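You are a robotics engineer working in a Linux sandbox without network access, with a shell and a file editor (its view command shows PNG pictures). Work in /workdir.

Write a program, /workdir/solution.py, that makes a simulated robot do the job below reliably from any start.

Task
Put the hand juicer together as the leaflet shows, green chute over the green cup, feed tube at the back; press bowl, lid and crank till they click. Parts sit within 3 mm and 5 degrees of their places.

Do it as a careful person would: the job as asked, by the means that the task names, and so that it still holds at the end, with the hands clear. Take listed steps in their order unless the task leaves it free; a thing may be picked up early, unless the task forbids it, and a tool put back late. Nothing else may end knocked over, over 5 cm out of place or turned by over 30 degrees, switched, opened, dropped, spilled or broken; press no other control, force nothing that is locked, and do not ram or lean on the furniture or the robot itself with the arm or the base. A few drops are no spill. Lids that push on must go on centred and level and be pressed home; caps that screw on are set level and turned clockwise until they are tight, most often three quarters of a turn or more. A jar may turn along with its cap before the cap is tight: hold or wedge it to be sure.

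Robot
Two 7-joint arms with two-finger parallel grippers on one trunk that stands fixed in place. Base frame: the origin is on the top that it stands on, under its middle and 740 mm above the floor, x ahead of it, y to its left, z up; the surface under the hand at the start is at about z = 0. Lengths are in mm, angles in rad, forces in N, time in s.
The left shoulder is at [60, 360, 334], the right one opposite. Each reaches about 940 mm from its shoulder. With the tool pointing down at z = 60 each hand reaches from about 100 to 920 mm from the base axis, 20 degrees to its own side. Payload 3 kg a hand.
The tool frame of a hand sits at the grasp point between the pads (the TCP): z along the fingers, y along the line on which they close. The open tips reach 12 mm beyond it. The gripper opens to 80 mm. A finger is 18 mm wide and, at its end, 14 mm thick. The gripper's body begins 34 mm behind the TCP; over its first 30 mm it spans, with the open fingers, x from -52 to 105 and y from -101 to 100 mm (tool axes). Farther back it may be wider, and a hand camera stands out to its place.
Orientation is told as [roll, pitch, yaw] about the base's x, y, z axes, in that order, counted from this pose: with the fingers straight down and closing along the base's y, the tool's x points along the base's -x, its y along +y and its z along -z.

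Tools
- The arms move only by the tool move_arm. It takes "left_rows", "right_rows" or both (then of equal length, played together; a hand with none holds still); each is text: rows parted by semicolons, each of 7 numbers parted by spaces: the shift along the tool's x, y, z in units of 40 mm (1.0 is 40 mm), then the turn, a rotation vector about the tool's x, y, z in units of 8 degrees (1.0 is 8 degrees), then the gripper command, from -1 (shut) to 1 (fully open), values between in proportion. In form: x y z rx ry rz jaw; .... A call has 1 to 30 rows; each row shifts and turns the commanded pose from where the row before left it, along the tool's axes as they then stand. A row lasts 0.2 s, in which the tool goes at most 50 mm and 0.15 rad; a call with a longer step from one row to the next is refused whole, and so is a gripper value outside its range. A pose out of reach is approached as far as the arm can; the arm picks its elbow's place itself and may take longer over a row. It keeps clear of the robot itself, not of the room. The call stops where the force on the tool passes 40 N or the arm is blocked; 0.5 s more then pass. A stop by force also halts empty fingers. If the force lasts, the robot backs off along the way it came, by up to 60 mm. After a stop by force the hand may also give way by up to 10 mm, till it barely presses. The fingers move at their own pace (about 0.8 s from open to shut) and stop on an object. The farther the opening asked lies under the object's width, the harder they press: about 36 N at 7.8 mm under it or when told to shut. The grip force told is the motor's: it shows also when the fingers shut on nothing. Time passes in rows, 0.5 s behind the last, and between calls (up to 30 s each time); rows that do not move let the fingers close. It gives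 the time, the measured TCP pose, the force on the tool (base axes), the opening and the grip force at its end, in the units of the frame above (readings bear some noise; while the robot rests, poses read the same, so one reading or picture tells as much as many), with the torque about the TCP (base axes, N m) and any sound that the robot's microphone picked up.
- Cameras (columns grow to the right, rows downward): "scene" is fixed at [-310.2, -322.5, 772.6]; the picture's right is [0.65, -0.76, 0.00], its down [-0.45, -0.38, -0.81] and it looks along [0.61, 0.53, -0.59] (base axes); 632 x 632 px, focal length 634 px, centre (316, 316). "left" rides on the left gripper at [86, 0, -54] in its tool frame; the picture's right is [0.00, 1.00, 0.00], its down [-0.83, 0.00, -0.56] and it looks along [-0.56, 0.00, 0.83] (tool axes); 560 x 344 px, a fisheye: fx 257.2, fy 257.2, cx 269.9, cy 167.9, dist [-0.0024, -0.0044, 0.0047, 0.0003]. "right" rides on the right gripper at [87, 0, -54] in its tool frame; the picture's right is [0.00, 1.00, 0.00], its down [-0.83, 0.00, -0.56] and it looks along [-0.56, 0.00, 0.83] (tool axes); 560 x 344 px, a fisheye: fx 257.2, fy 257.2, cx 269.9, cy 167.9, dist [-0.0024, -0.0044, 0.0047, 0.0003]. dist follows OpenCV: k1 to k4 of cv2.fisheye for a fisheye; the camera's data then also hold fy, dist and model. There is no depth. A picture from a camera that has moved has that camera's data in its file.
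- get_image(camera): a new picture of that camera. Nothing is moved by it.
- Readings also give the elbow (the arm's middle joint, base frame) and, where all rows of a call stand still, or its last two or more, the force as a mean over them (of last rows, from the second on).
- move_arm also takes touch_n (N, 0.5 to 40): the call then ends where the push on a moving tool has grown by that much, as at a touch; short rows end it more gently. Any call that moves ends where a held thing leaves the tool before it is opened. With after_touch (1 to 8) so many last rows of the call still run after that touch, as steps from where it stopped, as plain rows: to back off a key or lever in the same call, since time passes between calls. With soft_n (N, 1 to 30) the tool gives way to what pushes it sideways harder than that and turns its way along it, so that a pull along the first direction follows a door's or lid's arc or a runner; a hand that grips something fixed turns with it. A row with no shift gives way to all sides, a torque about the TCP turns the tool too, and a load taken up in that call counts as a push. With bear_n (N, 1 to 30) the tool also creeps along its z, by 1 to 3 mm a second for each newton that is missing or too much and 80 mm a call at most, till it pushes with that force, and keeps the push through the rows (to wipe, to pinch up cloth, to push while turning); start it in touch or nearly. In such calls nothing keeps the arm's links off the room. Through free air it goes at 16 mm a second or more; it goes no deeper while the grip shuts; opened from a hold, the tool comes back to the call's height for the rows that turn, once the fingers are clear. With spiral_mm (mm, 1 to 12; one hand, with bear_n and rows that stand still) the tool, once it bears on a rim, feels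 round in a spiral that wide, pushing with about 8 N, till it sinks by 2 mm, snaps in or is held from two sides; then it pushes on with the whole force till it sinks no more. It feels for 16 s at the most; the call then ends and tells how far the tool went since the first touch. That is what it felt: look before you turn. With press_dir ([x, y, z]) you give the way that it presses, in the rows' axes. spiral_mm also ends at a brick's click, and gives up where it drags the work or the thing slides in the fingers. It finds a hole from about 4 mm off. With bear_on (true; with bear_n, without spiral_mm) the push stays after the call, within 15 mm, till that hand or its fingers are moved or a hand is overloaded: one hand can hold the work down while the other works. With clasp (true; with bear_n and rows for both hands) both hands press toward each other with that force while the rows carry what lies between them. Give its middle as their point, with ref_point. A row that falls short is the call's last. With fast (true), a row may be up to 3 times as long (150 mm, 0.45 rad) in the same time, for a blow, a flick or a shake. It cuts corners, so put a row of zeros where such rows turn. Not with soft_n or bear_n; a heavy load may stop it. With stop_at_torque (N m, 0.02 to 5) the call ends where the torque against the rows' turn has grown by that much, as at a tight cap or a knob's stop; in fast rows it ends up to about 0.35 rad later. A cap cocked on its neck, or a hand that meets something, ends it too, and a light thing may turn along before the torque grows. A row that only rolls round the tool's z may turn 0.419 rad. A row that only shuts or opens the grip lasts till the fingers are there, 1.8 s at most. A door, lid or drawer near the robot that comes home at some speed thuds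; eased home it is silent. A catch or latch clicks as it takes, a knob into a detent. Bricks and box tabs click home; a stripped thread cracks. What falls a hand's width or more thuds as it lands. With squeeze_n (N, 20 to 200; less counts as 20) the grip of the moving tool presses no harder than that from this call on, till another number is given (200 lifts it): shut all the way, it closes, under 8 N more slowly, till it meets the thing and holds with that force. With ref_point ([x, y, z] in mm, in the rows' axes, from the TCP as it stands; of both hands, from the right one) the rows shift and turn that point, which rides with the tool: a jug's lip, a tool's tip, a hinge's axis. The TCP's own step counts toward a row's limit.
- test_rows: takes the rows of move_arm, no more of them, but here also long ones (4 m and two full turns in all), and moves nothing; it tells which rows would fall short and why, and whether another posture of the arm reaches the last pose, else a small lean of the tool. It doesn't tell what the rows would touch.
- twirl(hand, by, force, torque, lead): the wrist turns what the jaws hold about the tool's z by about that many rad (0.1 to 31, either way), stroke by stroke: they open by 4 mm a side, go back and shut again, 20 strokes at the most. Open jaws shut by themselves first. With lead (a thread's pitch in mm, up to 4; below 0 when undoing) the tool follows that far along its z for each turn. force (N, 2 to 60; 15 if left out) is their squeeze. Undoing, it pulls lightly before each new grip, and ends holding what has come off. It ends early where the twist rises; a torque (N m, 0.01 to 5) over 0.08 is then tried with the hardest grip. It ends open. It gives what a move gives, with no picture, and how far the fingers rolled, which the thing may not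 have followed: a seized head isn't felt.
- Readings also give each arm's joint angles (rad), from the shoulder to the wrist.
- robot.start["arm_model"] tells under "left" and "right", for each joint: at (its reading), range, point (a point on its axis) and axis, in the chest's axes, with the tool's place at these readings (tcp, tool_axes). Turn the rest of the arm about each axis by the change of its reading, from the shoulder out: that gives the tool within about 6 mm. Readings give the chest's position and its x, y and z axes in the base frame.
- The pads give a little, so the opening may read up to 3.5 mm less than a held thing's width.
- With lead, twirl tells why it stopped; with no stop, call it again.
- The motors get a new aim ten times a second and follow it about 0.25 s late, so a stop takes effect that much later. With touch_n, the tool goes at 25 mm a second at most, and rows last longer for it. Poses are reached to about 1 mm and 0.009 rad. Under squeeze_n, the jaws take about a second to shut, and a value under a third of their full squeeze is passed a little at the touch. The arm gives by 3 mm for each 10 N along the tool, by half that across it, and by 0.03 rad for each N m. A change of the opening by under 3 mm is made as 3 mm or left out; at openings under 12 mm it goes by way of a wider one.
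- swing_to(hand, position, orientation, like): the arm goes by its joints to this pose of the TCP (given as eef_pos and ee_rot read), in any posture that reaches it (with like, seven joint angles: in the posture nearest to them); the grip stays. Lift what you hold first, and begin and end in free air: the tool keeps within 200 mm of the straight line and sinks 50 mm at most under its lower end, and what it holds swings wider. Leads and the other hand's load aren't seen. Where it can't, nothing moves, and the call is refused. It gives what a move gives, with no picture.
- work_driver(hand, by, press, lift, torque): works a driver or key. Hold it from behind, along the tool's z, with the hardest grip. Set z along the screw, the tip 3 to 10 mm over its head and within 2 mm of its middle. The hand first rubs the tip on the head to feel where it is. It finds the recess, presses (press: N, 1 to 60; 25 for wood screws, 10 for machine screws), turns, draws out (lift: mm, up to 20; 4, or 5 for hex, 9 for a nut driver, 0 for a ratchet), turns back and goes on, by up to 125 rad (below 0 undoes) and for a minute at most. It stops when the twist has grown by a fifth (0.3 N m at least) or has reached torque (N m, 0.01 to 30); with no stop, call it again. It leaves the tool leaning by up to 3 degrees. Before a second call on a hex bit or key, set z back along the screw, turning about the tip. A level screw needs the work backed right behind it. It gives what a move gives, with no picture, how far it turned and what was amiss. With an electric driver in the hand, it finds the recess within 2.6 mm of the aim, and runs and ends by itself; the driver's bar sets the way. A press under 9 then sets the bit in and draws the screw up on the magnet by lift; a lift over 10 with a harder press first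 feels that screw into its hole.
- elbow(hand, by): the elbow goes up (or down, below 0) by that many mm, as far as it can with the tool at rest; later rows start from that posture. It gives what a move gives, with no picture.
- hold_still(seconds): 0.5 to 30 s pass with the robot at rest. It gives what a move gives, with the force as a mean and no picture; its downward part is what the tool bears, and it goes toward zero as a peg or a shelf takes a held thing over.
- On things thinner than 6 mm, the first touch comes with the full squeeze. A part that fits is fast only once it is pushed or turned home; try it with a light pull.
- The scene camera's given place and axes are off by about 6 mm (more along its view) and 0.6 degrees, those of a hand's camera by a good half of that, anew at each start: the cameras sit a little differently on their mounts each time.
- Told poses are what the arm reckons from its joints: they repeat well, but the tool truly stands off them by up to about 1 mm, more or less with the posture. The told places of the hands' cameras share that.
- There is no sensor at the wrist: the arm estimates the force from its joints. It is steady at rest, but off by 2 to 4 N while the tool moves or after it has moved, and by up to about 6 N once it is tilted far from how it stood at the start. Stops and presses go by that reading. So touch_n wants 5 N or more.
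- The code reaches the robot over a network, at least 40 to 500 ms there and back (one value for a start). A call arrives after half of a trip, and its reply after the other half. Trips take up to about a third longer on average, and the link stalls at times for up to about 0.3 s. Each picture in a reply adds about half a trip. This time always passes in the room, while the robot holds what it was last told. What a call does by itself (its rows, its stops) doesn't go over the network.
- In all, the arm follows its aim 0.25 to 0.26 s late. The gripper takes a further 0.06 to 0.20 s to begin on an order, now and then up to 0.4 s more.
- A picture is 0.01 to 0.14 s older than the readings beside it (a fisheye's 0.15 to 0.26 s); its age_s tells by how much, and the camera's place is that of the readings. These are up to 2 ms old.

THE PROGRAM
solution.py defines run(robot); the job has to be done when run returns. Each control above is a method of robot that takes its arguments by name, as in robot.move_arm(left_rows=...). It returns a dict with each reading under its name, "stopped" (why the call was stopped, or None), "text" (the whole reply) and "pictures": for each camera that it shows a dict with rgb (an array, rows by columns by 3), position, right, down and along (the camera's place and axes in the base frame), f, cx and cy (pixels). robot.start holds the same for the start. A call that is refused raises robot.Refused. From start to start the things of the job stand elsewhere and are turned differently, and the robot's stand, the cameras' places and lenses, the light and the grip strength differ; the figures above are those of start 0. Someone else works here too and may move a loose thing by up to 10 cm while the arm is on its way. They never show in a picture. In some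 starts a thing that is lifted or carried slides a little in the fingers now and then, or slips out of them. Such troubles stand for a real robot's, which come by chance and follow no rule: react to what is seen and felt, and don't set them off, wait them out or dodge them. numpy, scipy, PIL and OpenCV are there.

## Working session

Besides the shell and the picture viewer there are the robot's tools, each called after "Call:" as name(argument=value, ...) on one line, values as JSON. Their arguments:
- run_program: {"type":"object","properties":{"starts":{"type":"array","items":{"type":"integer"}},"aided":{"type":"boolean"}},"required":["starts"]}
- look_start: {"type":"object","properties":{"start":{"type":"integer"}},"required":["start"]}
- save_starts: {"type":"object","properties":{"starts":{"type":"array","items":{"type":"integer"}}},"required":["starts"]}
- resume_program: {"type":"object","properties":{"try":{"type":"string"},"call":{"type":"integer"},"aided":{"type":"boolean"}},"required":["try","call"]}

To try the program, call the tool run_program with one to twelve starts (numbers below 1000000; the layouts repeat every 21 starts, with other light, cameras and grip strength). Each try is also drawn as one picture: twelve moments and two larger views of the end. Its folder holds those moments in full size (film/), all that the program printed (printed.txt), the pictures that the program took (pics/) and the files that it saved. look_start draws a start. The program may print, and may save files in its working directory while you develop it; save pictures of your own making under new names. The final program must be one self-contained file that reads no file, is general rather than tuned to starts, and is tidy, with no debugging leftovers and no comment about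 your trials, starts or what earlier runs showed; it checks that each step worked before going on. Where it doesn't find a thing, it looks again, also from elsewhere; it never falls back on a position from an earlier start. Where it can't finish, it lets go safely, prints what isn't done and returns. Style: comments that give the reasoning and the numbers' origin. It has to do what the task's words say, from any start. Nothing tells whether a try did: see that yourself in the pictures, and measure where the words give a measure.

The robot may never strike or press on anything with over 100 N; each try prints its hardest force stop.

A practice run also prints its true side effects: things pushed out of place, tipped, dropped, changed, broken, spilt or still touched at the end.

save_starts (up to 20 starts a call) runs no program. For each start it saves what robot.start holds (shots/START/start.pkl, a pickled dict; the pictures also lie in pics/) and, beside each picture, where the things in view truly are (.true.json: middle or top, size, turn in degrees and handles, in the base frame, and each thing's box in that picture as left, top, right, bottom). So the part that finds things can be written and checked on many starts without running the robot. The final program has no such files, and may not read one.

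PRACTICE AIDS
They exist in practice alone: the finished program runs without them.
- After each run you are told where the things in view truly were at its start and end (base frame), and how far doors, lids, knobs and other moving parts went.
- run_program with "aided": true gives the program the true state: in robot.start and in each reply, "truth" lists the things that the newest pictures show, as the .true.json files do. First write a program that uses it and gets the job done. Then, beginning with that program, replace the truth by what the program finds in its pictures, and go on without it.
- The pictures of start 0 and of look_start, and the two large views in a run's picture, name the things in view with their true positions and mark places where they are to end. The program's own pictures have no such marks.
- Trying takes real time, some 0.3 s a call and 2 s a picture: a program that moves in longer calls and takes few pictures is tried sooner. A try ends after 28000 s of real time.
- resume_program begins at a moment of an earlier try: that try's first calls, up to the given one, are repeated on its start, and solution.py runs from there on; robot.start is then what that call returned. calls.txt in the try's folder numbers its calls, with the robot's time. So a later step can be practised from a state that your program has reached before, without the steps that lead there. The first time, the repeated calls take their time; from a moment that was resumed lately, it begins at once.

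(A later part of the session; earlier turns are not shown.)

```bash
cd /workdir && cat src/i_job* | head -340
```

```text
# ---------------------------------------------------------------------------------------------
# The job

# Where each arm waits, and from where it looks over the bench: bearing, radius, height and pitch.
# The right arm has a wall at its side, so it waits straight ahead.
PARKING = {"left": (1.9, 450, 460), "right": (-0.1, 400, 460)}
LOOKOUTS = {"left": [(0.85, 400, 320, 0.7), (0.15, 450, 320, 0.5), (-0.45, 450, 320, 0.6), (-1.0, 400, 320, 0.7)],
            "right": [(0.3, 380, 320, 0.95), (0.3, 460, 320, 0.5), (0.7, 620, 320, 0.45), (1.15, 620, 320, 0.6),
                      (0.95, 400, 320, 0.7)]}
BENCH = lattice(spread(-20, 660, 4), spread(-330, 770, 4), [0])
# Things that can't be mistaken come first, since the place of each one is barred to the rest.
SEARCH_ORDER = ["stand", "lid", "bowl", "cage", "strainer", "auger", "green cup", "pusher", "ring", "washer",
                "crank", "clear cup", "sieve"]
# True sightings have a merit of 0.2 and more from the lookouts, and of 0.3 and more from half as far.
LEAST_MERIT, SURE_MERIT = 0.15, 0.27
# From close by a part scores 0.5 and more, and another kit's ring of much the same size up to 0.43.
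CLOSE_SCORE, CLOSE_MERIT = 0.46, 0.2
# A shape that is truly there scores 0.5 and more; clutter gives up to 0.35.
SURE_SCORE = 0.42
# Someone else may move a thing by up to 100 mm, and one that falls may roll twice as far.
MOVED, ROLLED = 130.0, 260.0
# A carry that costs more than this is cramped or strained enough to be worth a regrasp.
AWKWARD = 6.0
# The force reading is off by up to 4 N on the move.
TOUCH = 6.0
# Where a part that doesn't go in is tried next. The tightest fit, the crank's, catches from 1.5 mm off.
FEELING = np.vstack([np.zeros((2, 3)), 2.2 * heading(np.arange(6) * np.pi / 3),
                     3.8 * heading((np.arange(6) + 0.5) * np.pi / 3)])
ATTEMPTS = 8


class Setback(Exception):
    """A step went wrong, and has to be planned anew."""


class Job:
    def __init__(self, robot):
        readings = dict(robot.start)
        self.arms = [Arm(robot, side, readings) for side in HANDS]
        self.room = Room([arm.kinematics.shoulder * (1, 1, 0) for arm in self.arms])
        self.things = self.room.things
        # The poses, in the stand's frame, of the parts that are on it.
        self.seated = {}
        # Things that aren't where they were last seen, and things that were after all.
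        self.lost, self.trusted = set(), set()
        # Each name of a part with a place at which a close look didn't bear it out.
        self.refuted = []
        # Parts that may lie in any way: the crank, and what has fallen or been knocked.
        self.tumbled = {"crank"}
        # The arm at work, the hold in which it has a part, and that part's pose in the hand.
        self.busy = self.hold = self.held = None
        self.headroom = 12.0

    # -- Getting about ----------------------------------------------------------------------------

    def load(self, arm):
        """The name of the part that an arm holds, if any."""
        return self.hold.name if self.hold and self.hold.arm is arm else None

    def route(self, arm, goal):
        """Poses that lead up and round to above a goal."""
        carried, load = finger_points(arm.opening), self.load(arm)
        if load:
            carried = np.vstack([carried, apply(self.held, self.room.clouds[load][::4])])
        # Things may have been moved, so the hand stays above all loose parts, and widely above the juicer.
        tops = np.maximum(self.room.widened(self.room.heights(without=load))[-1], TALLEST_PART) + self.headroom
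        if "stand" in self.things:
            around = length(self.room.places - self.things["stand"][:3, 3]) < MOVED
            tops[around] = np.maximum(tops[around], tops[self.room.cells(self.things["stand"][:3, 3])])

        def rise(start, end):
            angles = arm.kinematics.between(start, end)
            points = [apply(arm.kinematics.chain(angles)[0], carried), arm.kinematics.hull(angles)]
            return self.room.depth(tops, np.hstack(points)).max()

        ends = [shifted(end, rise(end, end) * UP) for end in (arm.aim, goal)]
        way, hand = arm.kinematics.stages(*ends, 24), np.vstack([carried, BODY])
        # The robot doesn't know what the hand holds, and would brush the other arm's foot with it.
        if self.room.gaps(apply(arm.kinematics.stages(*ends, 2), hand)).min() < 25:
            way, pushes = arm.kinematics.stages(*ends, 7), lattice(spread(0, 300, 15), [0], [0])
            for stage in way[1:-1]:
                stage[:3, 3] += pushes[np.argmax(self.room.gaps(apply(stage, hand) + pushes[:, None]).min(1) > 30)]
        # The swing's bulge would carry the hand toward the leaflets and the wall.
        way[:, 0, 3] = np.minimum(way[:, 0, 3], max(*way[[0, -1], 0, 3], 440))
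        rises = np.pad([rise(start, end) for start, end in zip(way, way[1:])], 1)
        return shifted(way, np.maximum(rises[:-1], rises[1:])[:, None] * UP)

    def approach(self, arm, goal):
        """Goes up and round to above a goal. Returns whether it got there."""
        for index, stage in enumerate(self.route(arm, goal)):
            (arm.swing if index else arm.move)(stage)
            if arm.readings["stopped"] or length((arm.tool - stage)[:3, 3]) > 20:
                return False
        return True

    def travel(self, arm, goal):
        """Goes to a goal or, with a part in the hand, to above it."""
        if self.approach(arm, goal) and (self.load(arm) or arm.move(goal)):
            return
        trouble = arm.readings["stopped"] or ""
        if "left the tool" in trouble:
            raise Setback(f"the {self.load(arm)} has slipped out")
        # Whatever stopped the arm isn't on the map, so later ways lead higher.
        self.headroom += 30 * bool(trouble)
        arm.snags.append(goal)
        raise Setback(f"the {arm.side} arm didn't get to {np.round(goal[:3, 3])}")

    def park(self, arm):
        if length((arm.tool - (station := arm.station(*PARKING[arm.side])))[:3, 3]) > 20:
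            self.travel(arm, station)

    def use(self, arm):
        """Parks the other arm, so that this one has the bench to itself."""
        self.park(self.arms[1 - self.arms.index(arm)])
        self.busy = arm

    # -- Finding the parts ------------------------------------------------------------------------

    def survey(self):
        """Pairs of views of the whole bench."""
        views = []
        for arm in self.arms:
            self.use(arm)
            arm.opening = FULLY_OPEN
            own = []
            for lookout in LOOKOUTS[arm.side]:
                # The pair is 56 mm apart, which gives depths to about 6 mm.
                self.travel(arm, arm.station(*lookout) @ pose((0, -28, 0)))
                own.append(arm.look())
                arm.move(arm.aim @ pose((0, 56, 0)))
                own.append(arm.look())
            arm.mount.calibrate(own)
            views += own
        return views

    def look_at(self, point, height):
        """Two views of a point, from about that high above it and to both sides."""
        arm = min(self.arms, key=lambda arm: abs(arm.kinematics.distance(point) - 520) + 130 * (arm is not self.busy))
        self.use(arm)
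        arm.opening = FULLY_OPEN
        bearing, distance = arm.kinematics.bearing(pose(point)), arm.kinematics.distance(point)
        # Where the hand can't stand back from the point, it tips its camera toward it instead.
        radius = np.clip(distance - 40, 380, 720)
        pitch = np.clip(0.3 + (radius + 40 - distance) / (height + 80), 0, 0.9)
        views = []
        for side in (-70, 70):
            self.approach(arm, arm.station(bearing + side / radius, radius, point[2] + height, pitch))
            views.append(arm.look())
        return views

    def middle(self, name):
        return apply(self.things[name], SHAPES[name].middle)

    def near(self, name, radius):
        return BENCH[length(BENCH[:, :2] - self.middle(name)[:2]) < radius]

    def others(self, *names):
        return [(SHAPES[other], frame) for other, frame in self.things.items() if other not in {*names, *self.lost}]

    def find(self, name, views, places, least=LEAST_MERIT):
        """Looks for a thing at the places, and notes where it is. Returns whether it was found."""
        if name == "stand" and name in self.things:
            return self.locate_juicer(views, places)
        shape, tumbled, cells = SHAPES[name], name in self.tumbled, self.room.cells(places)
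        if tumbled and name in self.things:
            # It may have come to lie on top of something.
            tops = self.room.heights(without=name)[cells]
            raised = (places + tops[:, None] * UP)[(tops > 0) & (tops < TALLEST_PART)]
            places = np.vstack([places[self.room.fixed[cells] < TALLEST_PART], raised])
        else:
            places = places[~self.room.footprint(self.things.keys() - {name, *self.lost}, 6)[cells]]
        some = views[::2] if len(views) > 8 else views
        frames = candidates(some, name, places, tumbled, self.room.homeliness)
        if name in self.things:
            frames += [self.things[name], refined(some, name, self.things[name][None], tumbled)]
        fits = [sighting(nearest, name, frame, others=self.others(name), tumbled=tumbled)
                for frame in frames if (nearest := showing(views, shape, frame, 6))]
        for fit in fits:
            fit.merit *= 0.5 ** sum(other == name and length(place - fit.frame[:3, 3]) < 25 for other, place in self.refuted)
        fits = [fit for fit in fits if fit.merit > least]
        if fits:
            self.things[name] = max(fits, key=lambda fit: fit.merit * self.room.homeliness(fit.frame[:3, 3])).frame
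        return bool(fits)

    def locate_juicer(self, views, places, hiding=()):
        """Fits the stand with all that is on it: where it was, since it slides a little whenever a part is
        guided onto it, and failing that at the places. Returns whether it was found."""
        members = {"stand": np.eye(4)} | self.seated
        juicer = joined([(SHAPES[name], frame) for name, frame in members.items()])
        yaw = yaw_of(self.things["stand"])

        def fit_near(frame, doubt):
            # The stand looks much the same turned half round, but it won't have been turned so far.
            level = yawed(yaw + wrap(2 * (yaw_of(frame) - yaw)) / 2, frame[:3, 3] * (1, 1, 0))
            # Its height and tilt are left a little free, to take up the camera's errors.
            return Fit(views, juicer, level, [doubt, doubt, 0.7, 0.003, 0.003, doubt / 130], others=hiding)

        fit = fit_near(self.things["stand"], 2)
        if fit.score < SURE_SCORE + 0.08:
            fits = [fit, *(fit_near(frame, 6) for frame in [self.things["stand"], *candidates(views, "stand", places)])]
            fit = max(fits, key=lambda fit: fit.score * min(fit.shown / 0.4, 1))
        # A glimpse shows that it is still there, but is a poorer measure than the earlier pictures.
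        if fit.score > SURE_SCORE and fit.shown > 0.3:
            self.things.update({name: fit.frame @ frame for name, frame in members.items()})
        return fit.score > SURE_SCORE

    def begin(self):
        for arm in self.arms:
            # The hands start close to the back wall, where they have no room to turn.
            x, _, z = arm.aim[:3, 3]
            arm.move(shifted(arm.aim, (min(500 - x, 0), 0, 380 - z)))
        views = self.survey()
        for name in SEARCH_ORDER:
            self.find(name, views, BENCH) or self.comb(name)
            if name == "stand":
                self.room.learn_ground(views)
        self.room.learn_heights(views)

    def comb(self, name):
        """Looks for a thing all over the bench, from other places than the lookouts."""
        self.refuted.clear()
        for point in lattice((400, 200), (100, 350, -150, 600), [0]):
            if self.find(name, self.look_at(point, 260), BENCH[length(BENCH - point) < 300]):
                return
        raise Setback(f"the {name} can't be found")

    def recover(self):
        """Finds what is lost: from close by if that does, else from farther off."""
        for name in sorted(self.lost, key=SEARCH_ORDER.index):
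            last = self.middle(name)
            views = self.look_at(last * (1, 1, 0), 260)
            if not self.find(name, views, self.near(name, ROLLED if name in self.tumbled else 1.3 * MOVED), SURE_MERIT):
                if name != "stand":
                    self.tumbled.add(name)
                self.find(name, views + self.survey(), BENCH) or self.comb(name)
            self.lost.remove(name)
            if length(self.middle(name) - last) < 6:
                self.trusted.add(name)

    def confirm(self, name, views, doubt):
        """Makes sure that a thing lies where it is thought to, and refines that pose."""
        expected, tumbled = self.middle(name), name in self.tumbled
        for doubt in (doubt, 2):
            fit = sighting(views, name, self.things[name], doubt, self.others(name), tumbled)
            if fit.score > CLOSE_SCORE and fit.last_score > SURE_SCORE and fit.merit > CLOSE_MERIT:
                self.things[name] = fit.frame
                return
            # It may have been moved between two pictures.
            views = views[-1:]
            if not self.find(name, views, self.near(name, MOVED)):
                break
            # From here it may show too poorly to tell, so it gets a look from straight above first.
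            if length(self.middle(name) - expected) > 25:
                raise Setback(f"the {name} has moved")
        self.refuted.append((name, self.things[name][:3, 3]))
        self.lost.add(name)
        raise Setback(f"the {name} isn't where it was")

    def mind_neighbours(self, name, view):
        """Makes sure that the things round about are still there: else one may be in the hand's way."""
        for other in SEARCH_ORDER[1:]:
            if other in {name, *self.seated, *self.trusted} or length(self.middle(other) - view.tool[:3, 3]) > 280:
                continue
            if view.shows(apply(self.things[other], SHAPES[other].points[::8]), self.others(other)).mean() > 0.9:
                if sighting([view], other, self.things[other], 3, self.others(other)).merit < LEAST_MERIT:
                    self.lost.add(other)
                    raise Setback(f"the {other} isn't where it was")

    # -- Planning ---------------------------------------------------------------------------------

    def seat(self, name, things=None):
        """Where a part comes to rest on the juicer. things stands in for the room's, here and below."""
        return (things or self.things)["stand"] @ pose(SEATS[name] + PROUD.get(name, 0) * UP)

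    def by_then(self, name, things=None):
        """Where the things will be when a part's turn has come."""
        earlier = {other: self.seat(other, things) for other in itertools.takewhile(name.__ne__, SEATS)}
        return (things or self.things) | earlier

    def spot(self, name, frame, **options):
        return Spot(self.room, self.arms, name, frame, **options)

    def seat_spot(self, name, things=None):
        spot = self.spot(name, self.seat(name, things), leaving=True, things=self.by_then(name, things))
        spot.is_seat = True
        return spot

    def within_reach(self, hold):
        """Asks the robot whether an arm can get to a hold."""
        self.use(hold.arm)
        return hold.arm.reaches([*self.route(hold.arm, shifted(hold.tool, HIGH_LOOK * UP)), hold.tool])

    def plan(self, start, goal):
        """The best carry that the robot agrees it can reach, or None."""
        for _ in range(60):
            carry = Carry(start, goal, self.busy)
            if carry.cost == np.inf:
                break
            for hold in (carry.last, carry.first):
                if not (hold.spot.is_held or self.within_reach(hold)):
                    hold.strike()
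                    break
            else:
                return carry
        return None

    def set_aside(self, name, limit=np.inf):
        """Moves a part into the open, to where it can be taken in a way that suits its seat, if both
        carries together cost less than limit. Returns whether it did."""
        start, seat = self.spot(name, self.things[name]), self.seat_spot(name)
        choices = []
        for place in self.room.open_places(name, 4) if start.cost + seat.cost < limit else ():
            for frame in restings(name, place):
                onward = Carry(self.spot(name, frame, things=self.by_then(name)), seat).cost
                if onward < limit:
                    stop = self.spot(name, frame, leaving=True)
                    choices.append((Carry(start, stop).cost + onward, stop))
            if any(cost < AWKWARD + 1 for cost, _ in choices):
                break
        for cost, stop in sorted(choices, key=lambda choice: choice[0])[:4]:
            if cost < limit and (carry := self.plan(start, stop)):
                self.carry_out(carry)
                self.confirm(name, [carry.last.arm.look()], 4)
                return True
        return False

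    def make_room(self):
        """Shifts the stand away from an arm's foot, if the hands can't get at the cups' places there.
        It stays within the 50 mm and 30 degrees by which a thing may end out of place."""
        def hardship(stand):
            return max(self.seat_spot(name, self.things | {"stand": stand}).cost for name in UNGUIDED)

        stand = self.things["stand"]
        if self.seated or hardship(stand) < AWKWARD:
            return
        nearest = min(self.arms, key=lambda arm: arm.kinematics.distance(stand[:3, 3]))
        tops = self.room.widened(self.room.heights(without="stand"))[1]
        goals = [shifted(stand @ yawed(turn), 42 * heading(nearest.kinematics.bearing(stand) + aside))
                 for turn in spread(-0.42, 0.42, 0.14) for aside in spread(-0.8, 0.8, 0.4)]
        goal = min([stand] + [goal for goal in goals if self.room.depth(tops, apply(goal, self.room.clouds["stand"])) < 1],
```

```bash
cd /workdir && cat src/i_job* | tail -n +341
```

```text
                   key=hardship)
        if goal is not stand and (carry := self.plan(self.spot("stand", stand), self.spot("stand", goal, leaving=True))):
            self.take(carry.first)
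            arm, tool = carry.first.arm, goal @ inverse(self.held)
            arm.move(shifted(arm.aim, 12 * UP), shifted(tool, 12 * UP), step=3)
            arm.move(shifted(tool, -3 * UP), step=2, touch_n=TOUCH)
            self.let_go()
            self.confirm("stand", [arm.look()], 3)

    # -- Taking and putting -----------------------------------------------------------------------

    def grasp(self, hold, frame):
        """Shuts the jaws on a part that has the given pose. Returns whether they have it."""
        arm = hold.arm
        arm.grip(0, squeeze_n=hold.grip.squeeze)
        if not hold.grip.holds(arm.width):
            arm.grip(hold.grip.opening)
            return False
        # The jaws have pulled the part into their middle.
        held = inverse(arm.tool) @ frame
        self.hold, self.held = hold, shifted(held, (0, -apply(held, (hold.local @ hold.pivot)[:3, 3])[1], 0))
        return True

    def take(self, hold):
        """Goes down to a part, with two looks on the way, and grips it."""
        arm, name, grip = hold.arm, hold.name, hold.grip

        def tool(height=0.0):
            return shifted(above_table(self.things[name] @ hold.local, grip.opening), height * UP)

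        arm.opening = grip.opening
        self.travel(arm, tool(HIGH_LOOK))
        views = []
        for height, lower, doubt in ((HIGH_LOOK, LOW_LOOK, 3), (LOW_LOOK, 0, 1.5)):
            views.append(arm.look())
            self.confirm(name, views, doubt)
            if height == HIGH_LOOK:
                self.mind_neighbours(name, views[0])
            if length(apply(tool(), BODY) - apply(hold.tool, BODY)).max() > 5:
                if Spot(self.room, [arm], name, self.things[name], grips=[grip]).costs[arm, grip][hold.pick] > hold.cost + 1:
                    raise Setback(f"the {name} lies otherwise than it seemed")
            arm.move(tool(height), tool(lower), touch_n=TOUCH)
            miss = (arm.tool - tool(lower))[:3, 3]
            if length(miss[:2]) > 4 or miss[2] > 2.2:
                arm.snags.append(tool())
                raise Setback(f"the hand didn't get down to the {name}")
        if not self.grasp(hold, self.things[name]):
            arm.snags.append(tool())
            raise Setback(f"the grip on the {name} failed")
        return views[-1]

    def unpeg(self, before):
        """Draws the crank off its peg on the draining board. It hangs askew there, and so it may jam and
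        take the board along. before is a view from LOW_LOOK above the grasp."""
        arm, crank = self.hold.arm, self.things["crank"]
        for share in (1, 0.5, 1.5):
            tool = crank @ about(12 * UP, [(0, share * np.arcsin(crank[2, 0]), 0)])[0] @ inverse(self.held)
            arm.move(tool, shifted(tool, LOW_LOOK * UP), step=4)
            # A board that has come along fills much more of the picture than before.
            if arm.look().share_of("blue") < 1.3 * before.share_of("blue") + 0.005:
                return
            arm.move(tool, step=4, touch_n=TOUCH)
        self.let_go()
        raise Setback("the crank sticks to its peg")

    def in_hand(self):
        """Looks how the part sits in the hand, and returns that view. The pads fix it but for sliding along them."""
        hold, shape = self.hold, SHAPES[self.hold.name]
        view = hold.arm.look()
        if not hold.grip.holds(hold.arm.width):
            raise Setback(f"the {hold.name} has slipped out")
        # The jaws drag the bowl and the lid round a little as they shut. A round part's turn can't be told.
        turns = {"bowl": (0.03, 0.05), "lid": (0.03, 0.05), "crank": (0.01, 0.05)}.get(hold.name, (0.004, 0.004))
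        best, margin = Fit([view], shape, self.held, [0.7, 0.3, 0.6, 0.002, 0.01, turns[0]], hold.pivot, carried=True), 0.08
        # It may have slid, and if that doesn't explain the picture, have swivelled between the pads.
        for swivel in (0, 0.25, -0.25, 0.5, -0.5):
            if not swivel or best.score < 0.6:
                frame = moved_by(self.held, hold.pivot, [0, 0, 0, 0, swivel, 0])
                fit = Fit([view], shape, frame, [4, 0.3, 4, 0.002, 0.12, turns[1]], hold.pivot, carried=True)
                if fit.score > best.score + margin:
                    best, margin = fit, 0.04
        self.held = best.frame
        self.hold = hold.swivelled(inverse(self.held))
        view.load = [(shape, view.tool @ self.held)]
        return view

    def hand_over(self, carry):
        """Passes the held part to the other hand."""
        giver, taker, name = carry.first.arm, carry.passed.arm, carry.first.name
        self.travel(giver, carry.offer)
        giver.move(carry.offer)
        self.in_hand()
        frame = giver.aim @ self.held
        tool, taker.opening = frame @ carry.passed.local, carry.passed.grip.opening
        taken = (self.approach(taker, drawn_back(tool, STANDOFF))
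                 and taker.move(drawn_back(tool, STANDOFF), drawn_back(tool, 50), step=15)
                 and taker.move(tool, touch_n=TOUCH) and self.grasp(carry.passed, frame))
        empty, opening = (giver, carry.first.grip.opening) if taken else (taker, taker.opening)
        empty.grip(opening)
        if length((empty.tool - tool)[:3, 3]) < STANDOFF:
            empty.move(drawn_back(empty.aim, STANDOFF), step=15)
        self.use(self.hold.arm)
        if not taken:
            taker.snags += [tool, carry.last.tool]
            raise Setback(f"the {name} didn't pass to the other hand")

    def let_go(self):
        hold, self.hold = self.hold, None
        self.things[hold.name] = hold.arm.tool @ self.held
        hold.arm.grip(hold.grip.opening)
        hold.arm.move(shifted(hold.arm.aim, 70 * UP))

    def sight_goal(self, spot):
        """Looks at the held part and at where it is to go."""
        arm = self.hold.arm
        for rise in (130, 0):
            view = self.in_hand()
            if not spot.is_seat or self.locate_juicer([view], self.near("stand", MOVED)):
                return
            arm.move(shifted(arm.aim, rise * UP))
        # Perhaps it just doesn't show from there.
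        arm.snags.append(shifted(arm.aim, -130 * UP))
        self.lost.add("stand")
        raise Setback("the stand isn't where it was")

    def put(self, last):
        """Lowers the held part till it is in the given hold, and lets go once it is down."""
        arm, name, gap, spot = last.arm, last.name, last.grip.gap, last.spot
        spin = 0 if name in CORES else yaw_of(last.local @ self.held)

        def tool(height, aside=0.0):
            goal = (self.seat(name) if spot.is_seat else spot.frame) @ yawed(spin)
            return above_table(shifted(goal @ inverse(self.held), height * UP + aside), arm.width)

        def left_to_go():
            return (arm.tool - tool(0))[2, 3]

        self.travel(arm, tool(spot.entry + 12))
        self.sight_goal(spot)
        if spot.is_seat and (length((self.seat(name) - spot.frame)[:3, 3]) > 10 or self.hold.pick[0] != last.pick[0]):
            if not (onward := self.plan(self.hold.taken(), self.seat_spot(name))):
                raise Setback(f"the stand has moved, or the {name} in the hand")
            return self.put(onward.last)
        lowest, enough, push = gap - 3.5, gap + 1, TOUCH
        if spot.is_seat and name == "ring":
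            # Squashed by the jaws, its bore needs a push to pass the spindle's shoulder, 14 mm above its seat.
            # Past that, it springs back and drops once it is let go.
            enough, push = 12.5, 14
        for tried, aside in enumerate(FEELING if spot.is_seat else FEELING[:1]):
            # The camera's errors cancel best where the part is close to its seat.
            if tried or left_to_go() > spot.entry + 35:
                arm.move(shifted(arm.aim, (spot.entry + 12 - left_to_go()) * UP) if tried else tool(spot.entry + 12))
                self.sight_goal(spot)
            # A stop takes 0.25 s, so the stretch where the part may meet a rim is gone at 10 mm a second.
            arm.move(tool(spot.entry + 8, aside))
            if arm.move(tool(max(spot.entry - 8, lowest), aside), step=2, touch_n=push) and spot.entry - 8 > lowest:
                arm.move(tool(lowest, aside), step=STEP_MM if push == TOUCH else 2, touch_n=push)
            # A part that stops a few mm short time after time, or on the bare table, just hangs askew.
            if left_to_go() < max(enough, min(enough + 2 * tried, 8) if spot.is_seat else 8):
                return self.let_go()
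        arm.snags.append(tool(0))
        raise Setback(f"the {name} doesn't go down into its place")

    def put_down(self):
        """Frees the hand after a failed carry: the part goes back, or else to an open place."""
        arm, name = self.hold.arm, self.hold.name
        frames = [self.things[name], *(frame for place in self.room.open_places(name, 3) for frame in restings(name, place))]
        for frame in frames:
            arm.grip(0)
            if not self.hold.grip.holds(arm.width):
                break
            spot = self.spot(name, frame, leaving=True)
            if (spot.entry < 12 or frame is frames[0]) and (back := self.plan(self.hold.taken(), spot)):
                with contextlib.suppress(Setback):
                    return self.put(back.last)
        else:
            arm.move(shifted(arm.aim, -arm.aim[2, 3] * UP), touch_n=TOUCH)
        self.let_go()
        self.lost.add(name)
        self.tumbled.add(name)

    def carry_out(self, carry):
        name, frame = carry.first.name, carry.first.spot.frame
        view = self.take(carry.first)
        try:
            if name == "crank" and tilt_of(frame) < FALLEN and 6 < frame[2, 3] < 30:
                self.unpeg(view)
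            if carry.passed:
                self.hand_over(carry)
            self.put(carry.last)
        except Setback:
            if self.hold:
                self.put_down()
            raise

    def sits(self, name, views):
        """Whether pictures show a part in its place on the juicer."""
        shape = SHAPES[name]
        if not self.locate_juicer(views, self.near("stand", MOVED), [(shape, self.things[name])]):
            return False
        seat, turn = self.seat(name), 0.05 if name in CORES else 1e-4
        # A guided part can hardly be off to the side, but it may be stuck too high.
        doubts = [3, 3, 0.7, 0.005, 0.005, turn] if name in UNGUIDED else [0.8, 0.8, 4, 0.02, 0.02, turn]
        fit = Fit(views, shape, seat, doubts, others=self.others(name))
        if fit.score < SURE_SCORE:
            return False
        self.things[name] = fit.frame
        miss = inverse(seat) @ fit.frame
        if length(miss[:2, 3]) > 2.2 or abs(miss[2, 3]) > 3 or length(rotvec(miss)) > 0.06:
            return False
        aside = miss[:3, 3] * (1, 1, 0) * (name in UNGUIDED)
        self.seated[name] = yawed(yaw_of(miss), SEATS[name] + aside + PROUD.get(name, 0) * UP)
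        return True

    def press(self, name):
        """Pushes a part down with the fingertips till it clicks."""
        push = PRESSES[name]
        spot = self.spot(name, self.things[name], grips=[push])
        if not (carry := self.plan(spot, spot)):
            raise Setback(f"there is no way to press the {name}")
        arm = carry.first.arm
        arm.opening = push.opening
        self.travel(arm, shifted(carry.first.tool, 25 * UP))
        if not self.locate_juicer([arm.look()], self.near("stand", MOVED)):
            self.lost.add("stand")
        if self.lost or length((self.things[name] - spot.frame)[:3, 3]) > 10:
            raise Setback("the stand isn't where it was")
        tool = self.things[name] @ carry.first.local
        # These clips take about 20 N, and the second press makes sure that the part is right home.
        # At 3 mm for each 10 N, the arm's give is part of the way.
        arm.move(shifted(tool, 6 * UP))
        for force in (26, 33):
            arm.move(shifted(tool, -24 * UP), touch_n=force, step=1.5)
            arm.move(shifted(tool, 6 * UP))
        if not any(arm.clicked for arm in self.arms):
            raise Setback(f"the {name} doesn't click")
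        self.seated[name][2, 3] = SEATS[name][2]

    # -- The leaflet's steps ----------------------------------------------------------------------

    def clear_the_way(self):
        """Moves into the open what would be hard to take once the juicer has grown beside it."""
        self.make_room()
        for name in reversed(SEATS):
            direct = Carry(self.spot(name, self.things[name], things=self.by_then(name)), self.seat_spot(name)).cost
            if direct > AWKWARD:
                self.set_aside(name, direct - 1)

    def bring(self, name):
        """Gets a part to its seat, or at least one move nearer to it."""
        if length((self.things[name] - self.seat(name))[:3, 3]) < 8 and self.sits(name, self.look_at(self.middle(name), 130)):
            return
        start, seat = self.spot(name, self.things[name]), self.seat_spot(name)
        if carry := self.plan(start, seat):
            for arm in self.arms:
                arm.clicked = False
            self.carry_out(carry)
            if self.sits(name, [carry.last.arm.look()]):
                return
            # It gets a second look, and may turn out to be cocked.
            self.tumbled.add(name)
            raise Setback(f"the {name} doesn't seem to sit in its place")
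        if seat.cost == np.inf:
            self.make_room()
        # Either the part needs another grasp, or loose neighbours are in the way.
        if not (self.set_aside(name) or any(map(self.set_aside, self.hindrances(name)))):
            self.room.doubt_round(name)
            self.lost.add(name)
            raise Setback(f"there is no way to take the {name}")

    def hindrances(self, name):
        """The fewest loose parts without which a hand could get at both a part and its seat."""
        ends = np.array([self.middle(name), self.seat(name)[:3, 3]])
        loose = sorted(SEATS.keys() - {name, *self.seated}, key=lambda other: length(self.middle(other) - ends).min())
        for group in itertools.chain(*(itertools.combinations(loose[:4], count) for count in (1, 2, 4))):
            rest = {other: frame for other, frame in self.things.items() if other not in group}
            spots = self.spot(name, self.things[name], things=rest), self.seat_spot(name, rest)
            if Carry(*spots).cost < np.inf or self.spot(name, self.things[name]).cost == np.inf > spots[0].cost:
                return group
        return ()

    def assemble(self, name):
        for _ in range(3):
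            if name not in self.seated:
                self.bring(name)
        if name not in self.seated:
            raise Setback(f"the {name} can't be brought to its place")
        if name in PRESSES:
            self.press(name)

    def persist(self, step, *arguments):
        for _ in range(ATTEMPTS):
            try:
                self.recover()
                return step(*arguments)
            except Setback as setback:
                print(f"Trying again, as {setback}.")
                last = setback
        raise last

    def work(self):
        for name in SEATS:
            if name not in self.seated:
                self.persist(self.assemble, name)

    def finish(self):
        with contextlib.suppress(Setback):
            for arm in self.arms:
                self.park(arm)


def run(robot):
    job = Job(robot)
    try:
        job.begin()
        job.persist(job.clear_the_way)
        job.work()
    except Setback as setback:
        print(f"Not done: {setback}.")
    job.finish()
```

```bash
cd /workdir && cat src/f_arm* src/g_room*
```

```text
# ---------------------------------------------------------------------------------------------
# Arms

# move_arm's units, and steps a little under its limits of 50 mm and 0.15 rad a row.
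ROW_MM, ROW_RAD = 40.0, np.radians(8)
STEP_MM, STEP_RAD = 45.0, 0.14
FULLY_OPEN = 80.0
# The gripper's body and the last joint, in the tool's frame. Their points lie too close for the auger's pin to pass.
BODY_SOLIDS = [*BODY_BOXES, Tube("hand", 48, -290, -105)]
BODY = np.float32(Shape(*BODY_SOLIDS).cloud(11))
# The forearm, in a frame at the wrist with x toward the elbow. Along z, the wrist's axis, it
# stands far out toward the robot's middle.
FOREARM = np.float32(Shape(Tube("hand", 53, -56, 130), Box("hand", (0, 150), (-45, 45), (45, 125)),
                           Tube("hand", 60, 110, 250, frame=pose(turn=(0, np.pi / 2, 0)))).cloud(13))


class Kinematics:
    """An arm's joints, to tell comfortable tool poses from strained ones for many poses at once."""

    # Elbow up, forearm sloping down, fingers straight down.
    PLAIN = np.array([0, 0.2, 0, 2.2, 0, 1.15, 0])

    def __init__(self, model, chest):
        self.at, self.axes = np.array(model["at"]), unit(np.array(model["axis"]))
        self.points = apply(chest, model["point"])
        self.low, self.high = np.array(model["range"]).T
        self.tool = chest @ pose(model["tcp"], Rotation.from_matrix(np.transpose(model["tool_axes"])).as_rotvec())
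        self.shoulder = self.points[0]

    def chain(self, angles):
        """For each set of joint angles: the tool's pose, and a point and the direction of each axis."""
        frames = np.tile(np.eye(4), (len(angles), 1, 1))
        points, axes = [], []
        for point, axis, turns in zip(self.points, self.axes, (angles - self.at).T):
            points.append(frames[:, :3, :3] @ point + frames[:, :3, 3])
            axes.append(frames[:, :3, :3] @ axis)
            frames = frames @ about(point, turns[:, None] * axis)
        return frames @ self.tool, np.stack(points, 1), np.stack(axes, 1)

    def hull(self, angles):
        """For each set of joint angles: points on the arm from the fingers' roots to near the elbow."""
        tools, points, axes = self.chain(angles)
        # The left arm is the right one's mirror image.
        mirror = np.sign(self.shoulder[1])
        x, z = mirror * axes[:, 4], -mirror * axes[:, 5]
        forearms = FOREARM @ np.float32(np.stack([x, np.cross(z, x), z], 1)) + np.float32(points[:, None, 5])
        return np.hstack([np.float32(apply(tools, BODY)), forearms])

    def distance(self, point):
        return length((point - self.shoulder)[:2])

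    def bearing(self, tools):
        return np.arctan2(tools[..., 1, 3] - self.shoulder[1], tools[..., 0, 3] - self.shoulder[0])

    def solve(self, tools):
        """Joint angles for the poses, with the elbow as upright as may be, and how strained each
        posture is (infinite where there is none)."""
        angles = np.tile(self.PLAIN, (len(tools), 1))
        up_first, up_last = np.sign(self.chain(angles[:1])[2][0, [0, 6], 2])
        angles[:, 0] = up_first * self.bearing(tools)
        roll = up_last * (np.arctan2(-tools[:, 0, 1], tools[:, 1, 1]) - self.bearing(tools))
        middle = (self.low[6] + self.high[6]) / 2
        angles[:, 6] = middle + wrap(roll - middle)
        for _ in range(20):
            now, points, axes = self.chain(angles)
            # 300 mm weigh as much as a rad.
            jacobian = np.concatenate([np.cross(axes, now[:, None, :3, 3] - points) / 300, axes], 2)
            error = np.hstack([(tools - now)[:, :3, 3] / 300, rotvec(tools @ inverse(now))])
            beyond = angles - np.clip(angles, self.low + 0.1, self.high - 0.1)
            springs = 0.3 * (beyond != 0) + 2e-4 * (np.arange(7) == 2)
            slack = np.where(beyond != 0, beyond, angles)
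            normal = jacobian @ jacobian.transpose(0, 2, 1) + (springs + 2e-3)[..., None] * np.eye(7)
            step = np.linalg.solve(normal, jacobian @ error[..., None] - (springs * slack)[..., None])[..., 0]
            angles += step / np.maximum(1, np.abs(step).max(1, keepdims=True) / 0.4)
        margins = np.hstack([angles - self.low, self.high - angles])
        strain = 4 * np.exp(-margins / 0.12).sum(1) + angles[:, 2] ** 2 + 0.15 * angles[:, 4] ** 2
        return angles, np.where((length(error) < 0.004) & (margins.min(1) > 0.07), strain, np.inf)

    def between(self, start, goal):
        """Joint angles that lead evenly from one pose to another: round the arm's own foot, and the
        way round that the wrist can take."""
        first, last = self.solve(np.array([start, goal]))[0]
        return np.linspace(first, last, int(np.abs(last - first).max() / 0.045) + 2)

    def stages(self, start, goal, count):
        """The two poses and some on the way between them, at most count steps of 0.045 rad apart."""
        angles = self.between(start, goal)
        return np.array([start, *self.chain(angles[spread(0, len(angles) - 1, count).astype(int)])[0][1:-1], goal])


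def rows_between(start, way, step_mm, step_rad):
    """The shifts and turns, in the tool's axes, that lead from a pose straight through the given ones."""
    rows = []
    for goal in way:
        shift, turn = goal[:3, 3] - start[:3, 3], rotvec(inverse(start) @ goal)
        count = int(max(1, np.ceil(length(shift) / step_mm), np.ceil(length(turn) / step_rad)))
        for done in range(count):
            axes = (start @ pose(turn=turn * done / count))[:3, :3]
            rows.append([*(shift @ axes / count / ROW_MM), *(turn / count / ROW_RAD)])
        start = goal
    return rows


class Arm:
    def __init__(self, robot, side, readings):
        """readings is the dict of the latest readings, which both arms keep up to date."""
        self.robot, self.side, self.readings = robot, side, readings
        chest = pose(readings["chest position"], Rotation.from_matrix(np.transpose(readings["chest axes"])).as_rotvec())
        self.kinematics = Kinematics(readings["arm_model"][side], chest)
        self.mount = Mount()
        # Rows count from the commanded pose, which the robot doesn't tell: it is kept track of here.
        self.aim = self.tool
        self.opening = FULLY_OPEN
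        self.clicked = False
        # Poses at which something went wrong, so that they and their like are shunned.
        self.snags = []

    def read(self, name):
        return np.array(self.readings[f"{self.side}_{name}"])

    @property
    def tool(self):
        return pose(self.read("eef_pos"), Rotation.from_euler("xyz", self.read("ee_rot")).as_rotvec()) @ FINGERS_DOWN

    @property
    def width(self):
        return float(self.read("width"))

    def text(self, rows):
        jaw = self.opening / FULLY_OPEN * 2 - 1
        return {f"{self.side}_rows": ";".join(" ".join(f"{value:.5f}" for value in [*row, jaw]) for row in rows)}

    def note(self, reply):
        """Takes in a reply. Returns whether the call ran to its end."""
        self.readings.update(reply)
        self.clicked |= any(word in reply.get("heard", "") for word in ("snap", "click"))
        if reply["stopped"] or any("out of reach" in key for key in reply):
            # The robot then takes the place where it is for the commanded one.
            self.aim = self.tool
            return False
        return True

    def play(self, rows, **options):
        """Runs rows in as many calls as it takes. Returns whether all of them ran to their end."""
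        return all(self.note(self.robot.move_arm(**self.text(rows[first:first + 30]), **options))
                   for first in range(0, len(rows), 30))

    def arrived(self, goal):
        gap = inverse(goal) @ self.tool
        # In free air a gap means that the count has gone astray; under a load it is the arm's give.
        astray = (length(gap[:3, 3]) > 2.5 or length(rotvec(gap)) > 0.015) and length(self.read("ft_force")) < 9
        self.aim = self.tool if astray else goal
        return length(gap[:3, 3]) < 6

    def move(self, *way, step=STEP_MM, **options):
        """Goes straight from pose to pose. Returns whether it got to the last one."""
        return self.play(rows_between(self.aim, way, step, STEP_RAD), **options) and self.arrived(way[-1])

    def swing(self, goal):
        """Goes to a pose by the joints, and so ends in the posture that the plans reckon with: on long
        ways by rows the elbow wanders off sideways. Returns whether it got there."""
        turn = Rotation.from_matrix((goal @ inverse(FINGERS_DOWN))[:3, :3]).as_euler("xyz")
        try:
            reply = self.robot.swing_to(hand=self.side, position=goal[:3, 3].tolist(), orientation=turn.tolist(),
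                                        like=self.kinematics.solve(goal[None])[0][0].tolist())
        except self.robot.Refused:
            return self.move(*self.kinematics.stages(self.aim, goal, 3)[1:])
        return self.note(reply) and self.arrived(goal)

    def grip(self, opening, **options):
        self.opening = opening
        self.play([[0] * 6], **options)

    def reaches(self, way):
        """Asks the robot whether it can follow the poses; it also knows about its mast and other arm."""
        try:
            reply = self.robot.test_rows(**self.text(rows_between(self.aim, way, np.inf, np.inf)))
        except self.robot.Refused:
            return False
        return not any("fall short" in key for key in reply)

    def look(self):
        # A picture is up to 0.26 s old, so the arm has to have been at rest for that long.
        self.play([[0] * 6])
        view = View(self.robot.get_image(camera=self.side)["pictures"][self.side], self.mount, self.width)
        self.mount.learn(self.tool, view.told)
        # The joints' friction holds the tool some 0.7 mm off its aim; from here on rows make up for that.
        self.aim = view.tool
        return view

    def station(self, bearing, radius, height, pitch=0.0):
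        """A tool pose told from the arm's foot, with the hand's camera looking outward."""
        return tool_at(self.kinematics.shoulder * (1, 1, 0) + radius * heading(bearing) + height * UP, bearing, pitch)


# ---------------------------------------------------------------------------------------------
# The room

# The wall behind the leaflets is too bare to be matched in pictures; it stands this far ahead.
BACK_WALL = 745.0
# The heights of the leaflets, which are the tallest things on the bench, of the auger, which is the
# tallest loose part, and of the draining board.
TALLEST, TALLEST_PART, BOARD = 270.0, 95.0, 11.0


def depth_points(first, second):
    """Points on everything that two views, one beside the other, both show within 560 mm."""
    eye, across = first.camera[:3, 3], second.camera[:3, 3] - first.camera[:3, 3]
    along = unit(np.cross(across, first.camera[:3, 1]))
    axes = np.array([unit(across), np.cross(along, unit(across)), along])
    focal, columns, rows = 240, np.arange(-470, 370), np.arange(-190, 190)
    rays = np.dstack([*np.meshgrid(columns / focal, rows / focal), np.ones((len(rows), len(columns)))]) @ axes
    pixels = [view.project(view.camera[:3, 3] + rays) for view in (first, second)]
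    matcher = cv2.StereoSGBM_create(0, 112, 5, 600, 3600, 1, 31, 12, 150, 1, cv2.STEREO_SGBM_MODE_HH)
    shifts = matcher.compute(*(np.uint8(sample(view.smooth, at)) for view, at in zip((first, second), pixels))) / 16
    points = eye + rays * (focal * length(across) / np.maximum(shifts, 1))[..., None]
    sound = (length(points - eye) < 560) & first.frames(pixels[0], 6)
    for view in (first, second):
        sound[sound] = ~view.behind_hand(points[sound], 5)
    return points[ndimage.binary_erosion(sound, iterations=2)]


def disc(radius):
    return cv2.getStructuringElement(cv2.MORPH_ELLIPSE, (2 * radius + 1, 2 * radius + 1))


class Room:
    """A map of heights over the bench: the juicer's parts from their shapes, all else from stereo pictures."""

    CELL, CORNER, SIZE = 2.0, np.array([-200, -620]), (520, 820)
    # mm by which the map is widened. The first is for the fingers, the second for the rest of the arm;
    # coming within the others only counts against a pose.
    MARGINS = (2, 4, 10, 20)

    def __init__(self, feet):
        self.feet = feet
        self.things = {}
        self.clouds = {name: shape.cloud(2.5) for name, shape in SHAPES.items()}
        self.places = lattice(*(self.CORNER[k] + self.CELL * (np.arange(self.SIZE[k]) + 0.5) for k in (0, 1)), [0])
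        self.places = self.places.reshape(*self.SIZE, 3)
        # Till it has been seen, all of the bench counts as taken.
        self.fixed = np.full(self.SIZE, TALLEST, np.float32)
        self.bare = self.covered = self.mats = np.zeros(self.SIZE, bool)

    def cells(self, points):
        return tuple(np.clip((points[..., k] - self.CORNER[k]) / self.CELL, 0, self.SIZE[k] - 1).astype(int) for k in (0, 1))

    def tops(self, points, blank=0.0):
        """The highest of the points in each cell."""
        heights = np.full(self.SIZE, blank, np.float32)
        np.maximum.at(heights, self.cells(points), points[:, 2])
        return heights

    def footprint(self, names, margin):
        """The cells within margin of some things."""
        covered = np.zeros(self.SIZE, np.uint8)
        for name in names:
            covered[self.cells(apply(self.things[name], self.clouds[name]))] = 1
        return cv2.dilate(np.uint8(ndimage.binary_fill_holes(cv2.dilate(covered, disc(1)))), disc(int(margin / self.CELL))) > 0

    def warmth(self, view):
        """log(red / blue) of each cell as a view shows it."""
        pixels = view.project(self.places + BOARD * UP)
        return np.where(view.frames(pixels, 10), sample(view.tones[..., 1] - view.tones[..., 2], pixels), np.nan)

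    def learn_ground(self, views):
        """Tells flat things by their colour, counted from that of the wood round the stand: the other
        kits' grey mats are bluer by about 0.45, the draining board by 0.9."""
        warmth = np.array([self.warmth(view) for view in views])
        warmth -= np.nanmedian(warmth[:, length(self.places - self.things["stand"][:3, 3]) < 300])
        self.bare = ndimage.binary_closing((np.abs(warmth) < 0.22).sum(0) > 2, iterations=2)
        # The board is over 60 mm wide and the mats over 110 mm; no part hides that much wood but the stand.
        others = np.uint8(~self.bare & ~self.footprint(["stand"], 14))
        self.covered, self.mats = (cv2.morphologyEx(others, cv2.MORPH_OPEN, disc(size)) > 0 for size in (7, 23))

    def homeliness(self, point):
        """How likely a place is for a part of this kit: they lie round their stand, and not on a mat."""
        apart = length(point - self.things["stand"][:3, 3]) if "stand" in self.things else 0
        return (1 - 0.6 * self.mats[self.cells(point)]) / (1 + (apart / 650) ** 6)

    def learn_heights(self, views):
        """Maps all but the juicer's parts and the arms from views that come in pairs."""
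        clouds = [depth_points(*pair) for pair in zip(views[::2], views[1::2])]
        maps = np.sort([cv2.dilate(self.tops(cloud[cloud[:, 2] < 330], -1000), disc(2)) for cloud in clouds], 0)
        # A false match makes a speck in mid air, which no second pair bears out.
        heights = np.where(maps[-2] > -1000, maps[-2], maps[-1])
        unseen = heights == -1000
        # Matching smears a thing over its surroundings, the lower the farther out.
        heights[self.footprint(self.things, 12) | self.footprint(self.things, 32) & (heights < 42)] = 0
        for foot in self.feet:
            heights[length(self.places - foot) < 140] = 0
        # Of the mast, only its foot and bracket belong on the map.
        heights = np.where(self.places[..., 0] < 120, np.minimum(heights, 135), heights)
        # What is hidden is taken to be like its surroundings, and behind a leaflet as tall as its top.
        heights = heights[tuple(ndimage.distance_transform_edt(heights == -1000, return_indices=True)[1])]
        behind = np.maximum.accumulate((heights > 100) & (self.places[..., 0] > 500))
        heights = np.maximum(heights, np.maximum.accumulate(behind * np.where(unseen, TALLEST, heights)))
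        # Matching errs by up to 20 mm on bare wood, by up to 45 mm in specks of a few square cm (60 cells),
        # and by any amount in smaller ones.
        patches, count = ndimage.label(heights > 24)
        sizes, peaks = np.bincount(patches.ravel()), ndimage.maximum(heights, patches, range(count + 1))
        is_speck = (sizes < 60) & (peaks < 45) | (sizes < 25) & (peaks < TALLEST_PART)
        flat = BOARD * (self.covered & ~self.footprint(self.things.keys() - {"ring", "washer", "crank"}, 14))
        # Matching also blunts thin tops by about 10 mm.
        self.fixed = np.where((patches > 0) & ~is_speck[patches], heights + 10, flat).astype(np.float32)

    def doubt_round(self, name):
        """Wipes what is low off the map round a part. It may be the part's own smear, and a hand that
        meets something there stops at the touch."""
        smear = self.footprint([name], 45) & (self.fixed < TALLEST_PART + 10)
        self.fixed[smear] = BOARD * self.covered[smear]

    def heights(self, without=None, things=None):
        clouds = [apply(frame, self.clouds[name]) for name, frame in (things or self.things).items() if name != without]
        return np.maximum(self.fixed, self.tops(np.vstack([*clouds, np.empty((0, 3))])))

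    def open_places(self, name, count):
        """Places on the bare table, well apart, with the most room for a thing and for the hand round it."""
        free = self.bare & (self.heights(without=name) == 0) & (self.places[..., 0] > 120)
        for foot in self.feet:
            free &= length(self.places - foot) > 230
        room = ndimage.distance_transform_edt(free) * self.CELL
        places, room = self.places[room > SHAPES[name].reach + 5], room[room > SHAPES[name].reach + 5]
        merits = np.minimum(room, 110) - 0.15 * length(places - self.things["stand"][:3, 3])
        return places[distinct(places, merits, count, 90)]

    def widened(self, heights):
        return [cv2.dilate(heights, disc(int(margin / self.CELL))) for margin in self.MARGINS]

    def depth(self, tops, points):
        """By how much each set of points has to rise to lie above a map."""
        return np.maximum(tops[self.cells(points)] - points[..., 2], 0).max(-1)

    def gaps(self, points):
        """How far points stay outside the room that the robot keeps free round its arms' feet, waists and
        shoulders and round its mast."""
        girth = np.interp(points[..., 2], (130, 150, 220, 260), (98, 72, 72, 100))
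        return np.min([length(points[..., :2] - foot[:2]) - girth for foot in self.feet] + [length(points[..., :2]) - 35], 0)

    def crowding(self, maps, fingers, body):
        """For many sets of points on the fingers and on the rest of the arm: how cramped they are,
        and infinity where they can't come straight down to their place."""
        points = np.concatenate([fingers, body], 1)
        cells, heights = self.cells(points), points[..., 2]
        is_body, is_hand = (np.arange(points.shape[1]) >= fingers.shape[1],
                            np.arange(points.shape[1]) < fingers.shape[1] + len(BODY))
        below = [widened[cells] for widened in maps]
        gaps = np.minimum(self.gaps(points), BACK_WALL - points[..., 0])
        # The robot swings its forearm clear of itself where it can, and is asked about that later.
        blocked = (heights < np.where(is_body, below[1] + 3, below[0] - 2 * (below[0] == BOARD))) | is_hand & (gaps < -8) | (points[..., 0] > BACK_WALL)
        cost = 0
        for margin, tops in zip(self.MARGINS[1:], below[1:]):
            close = (tops > 0) & (heights < tops + margin / 2) | (gaps < margin) | is_body & (heights < margin)
            cost = cost + np.sqrt(close.sum(1)) * 0.5 / margin
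        return np.where(blocked.any(1), np.inf, cost)
```

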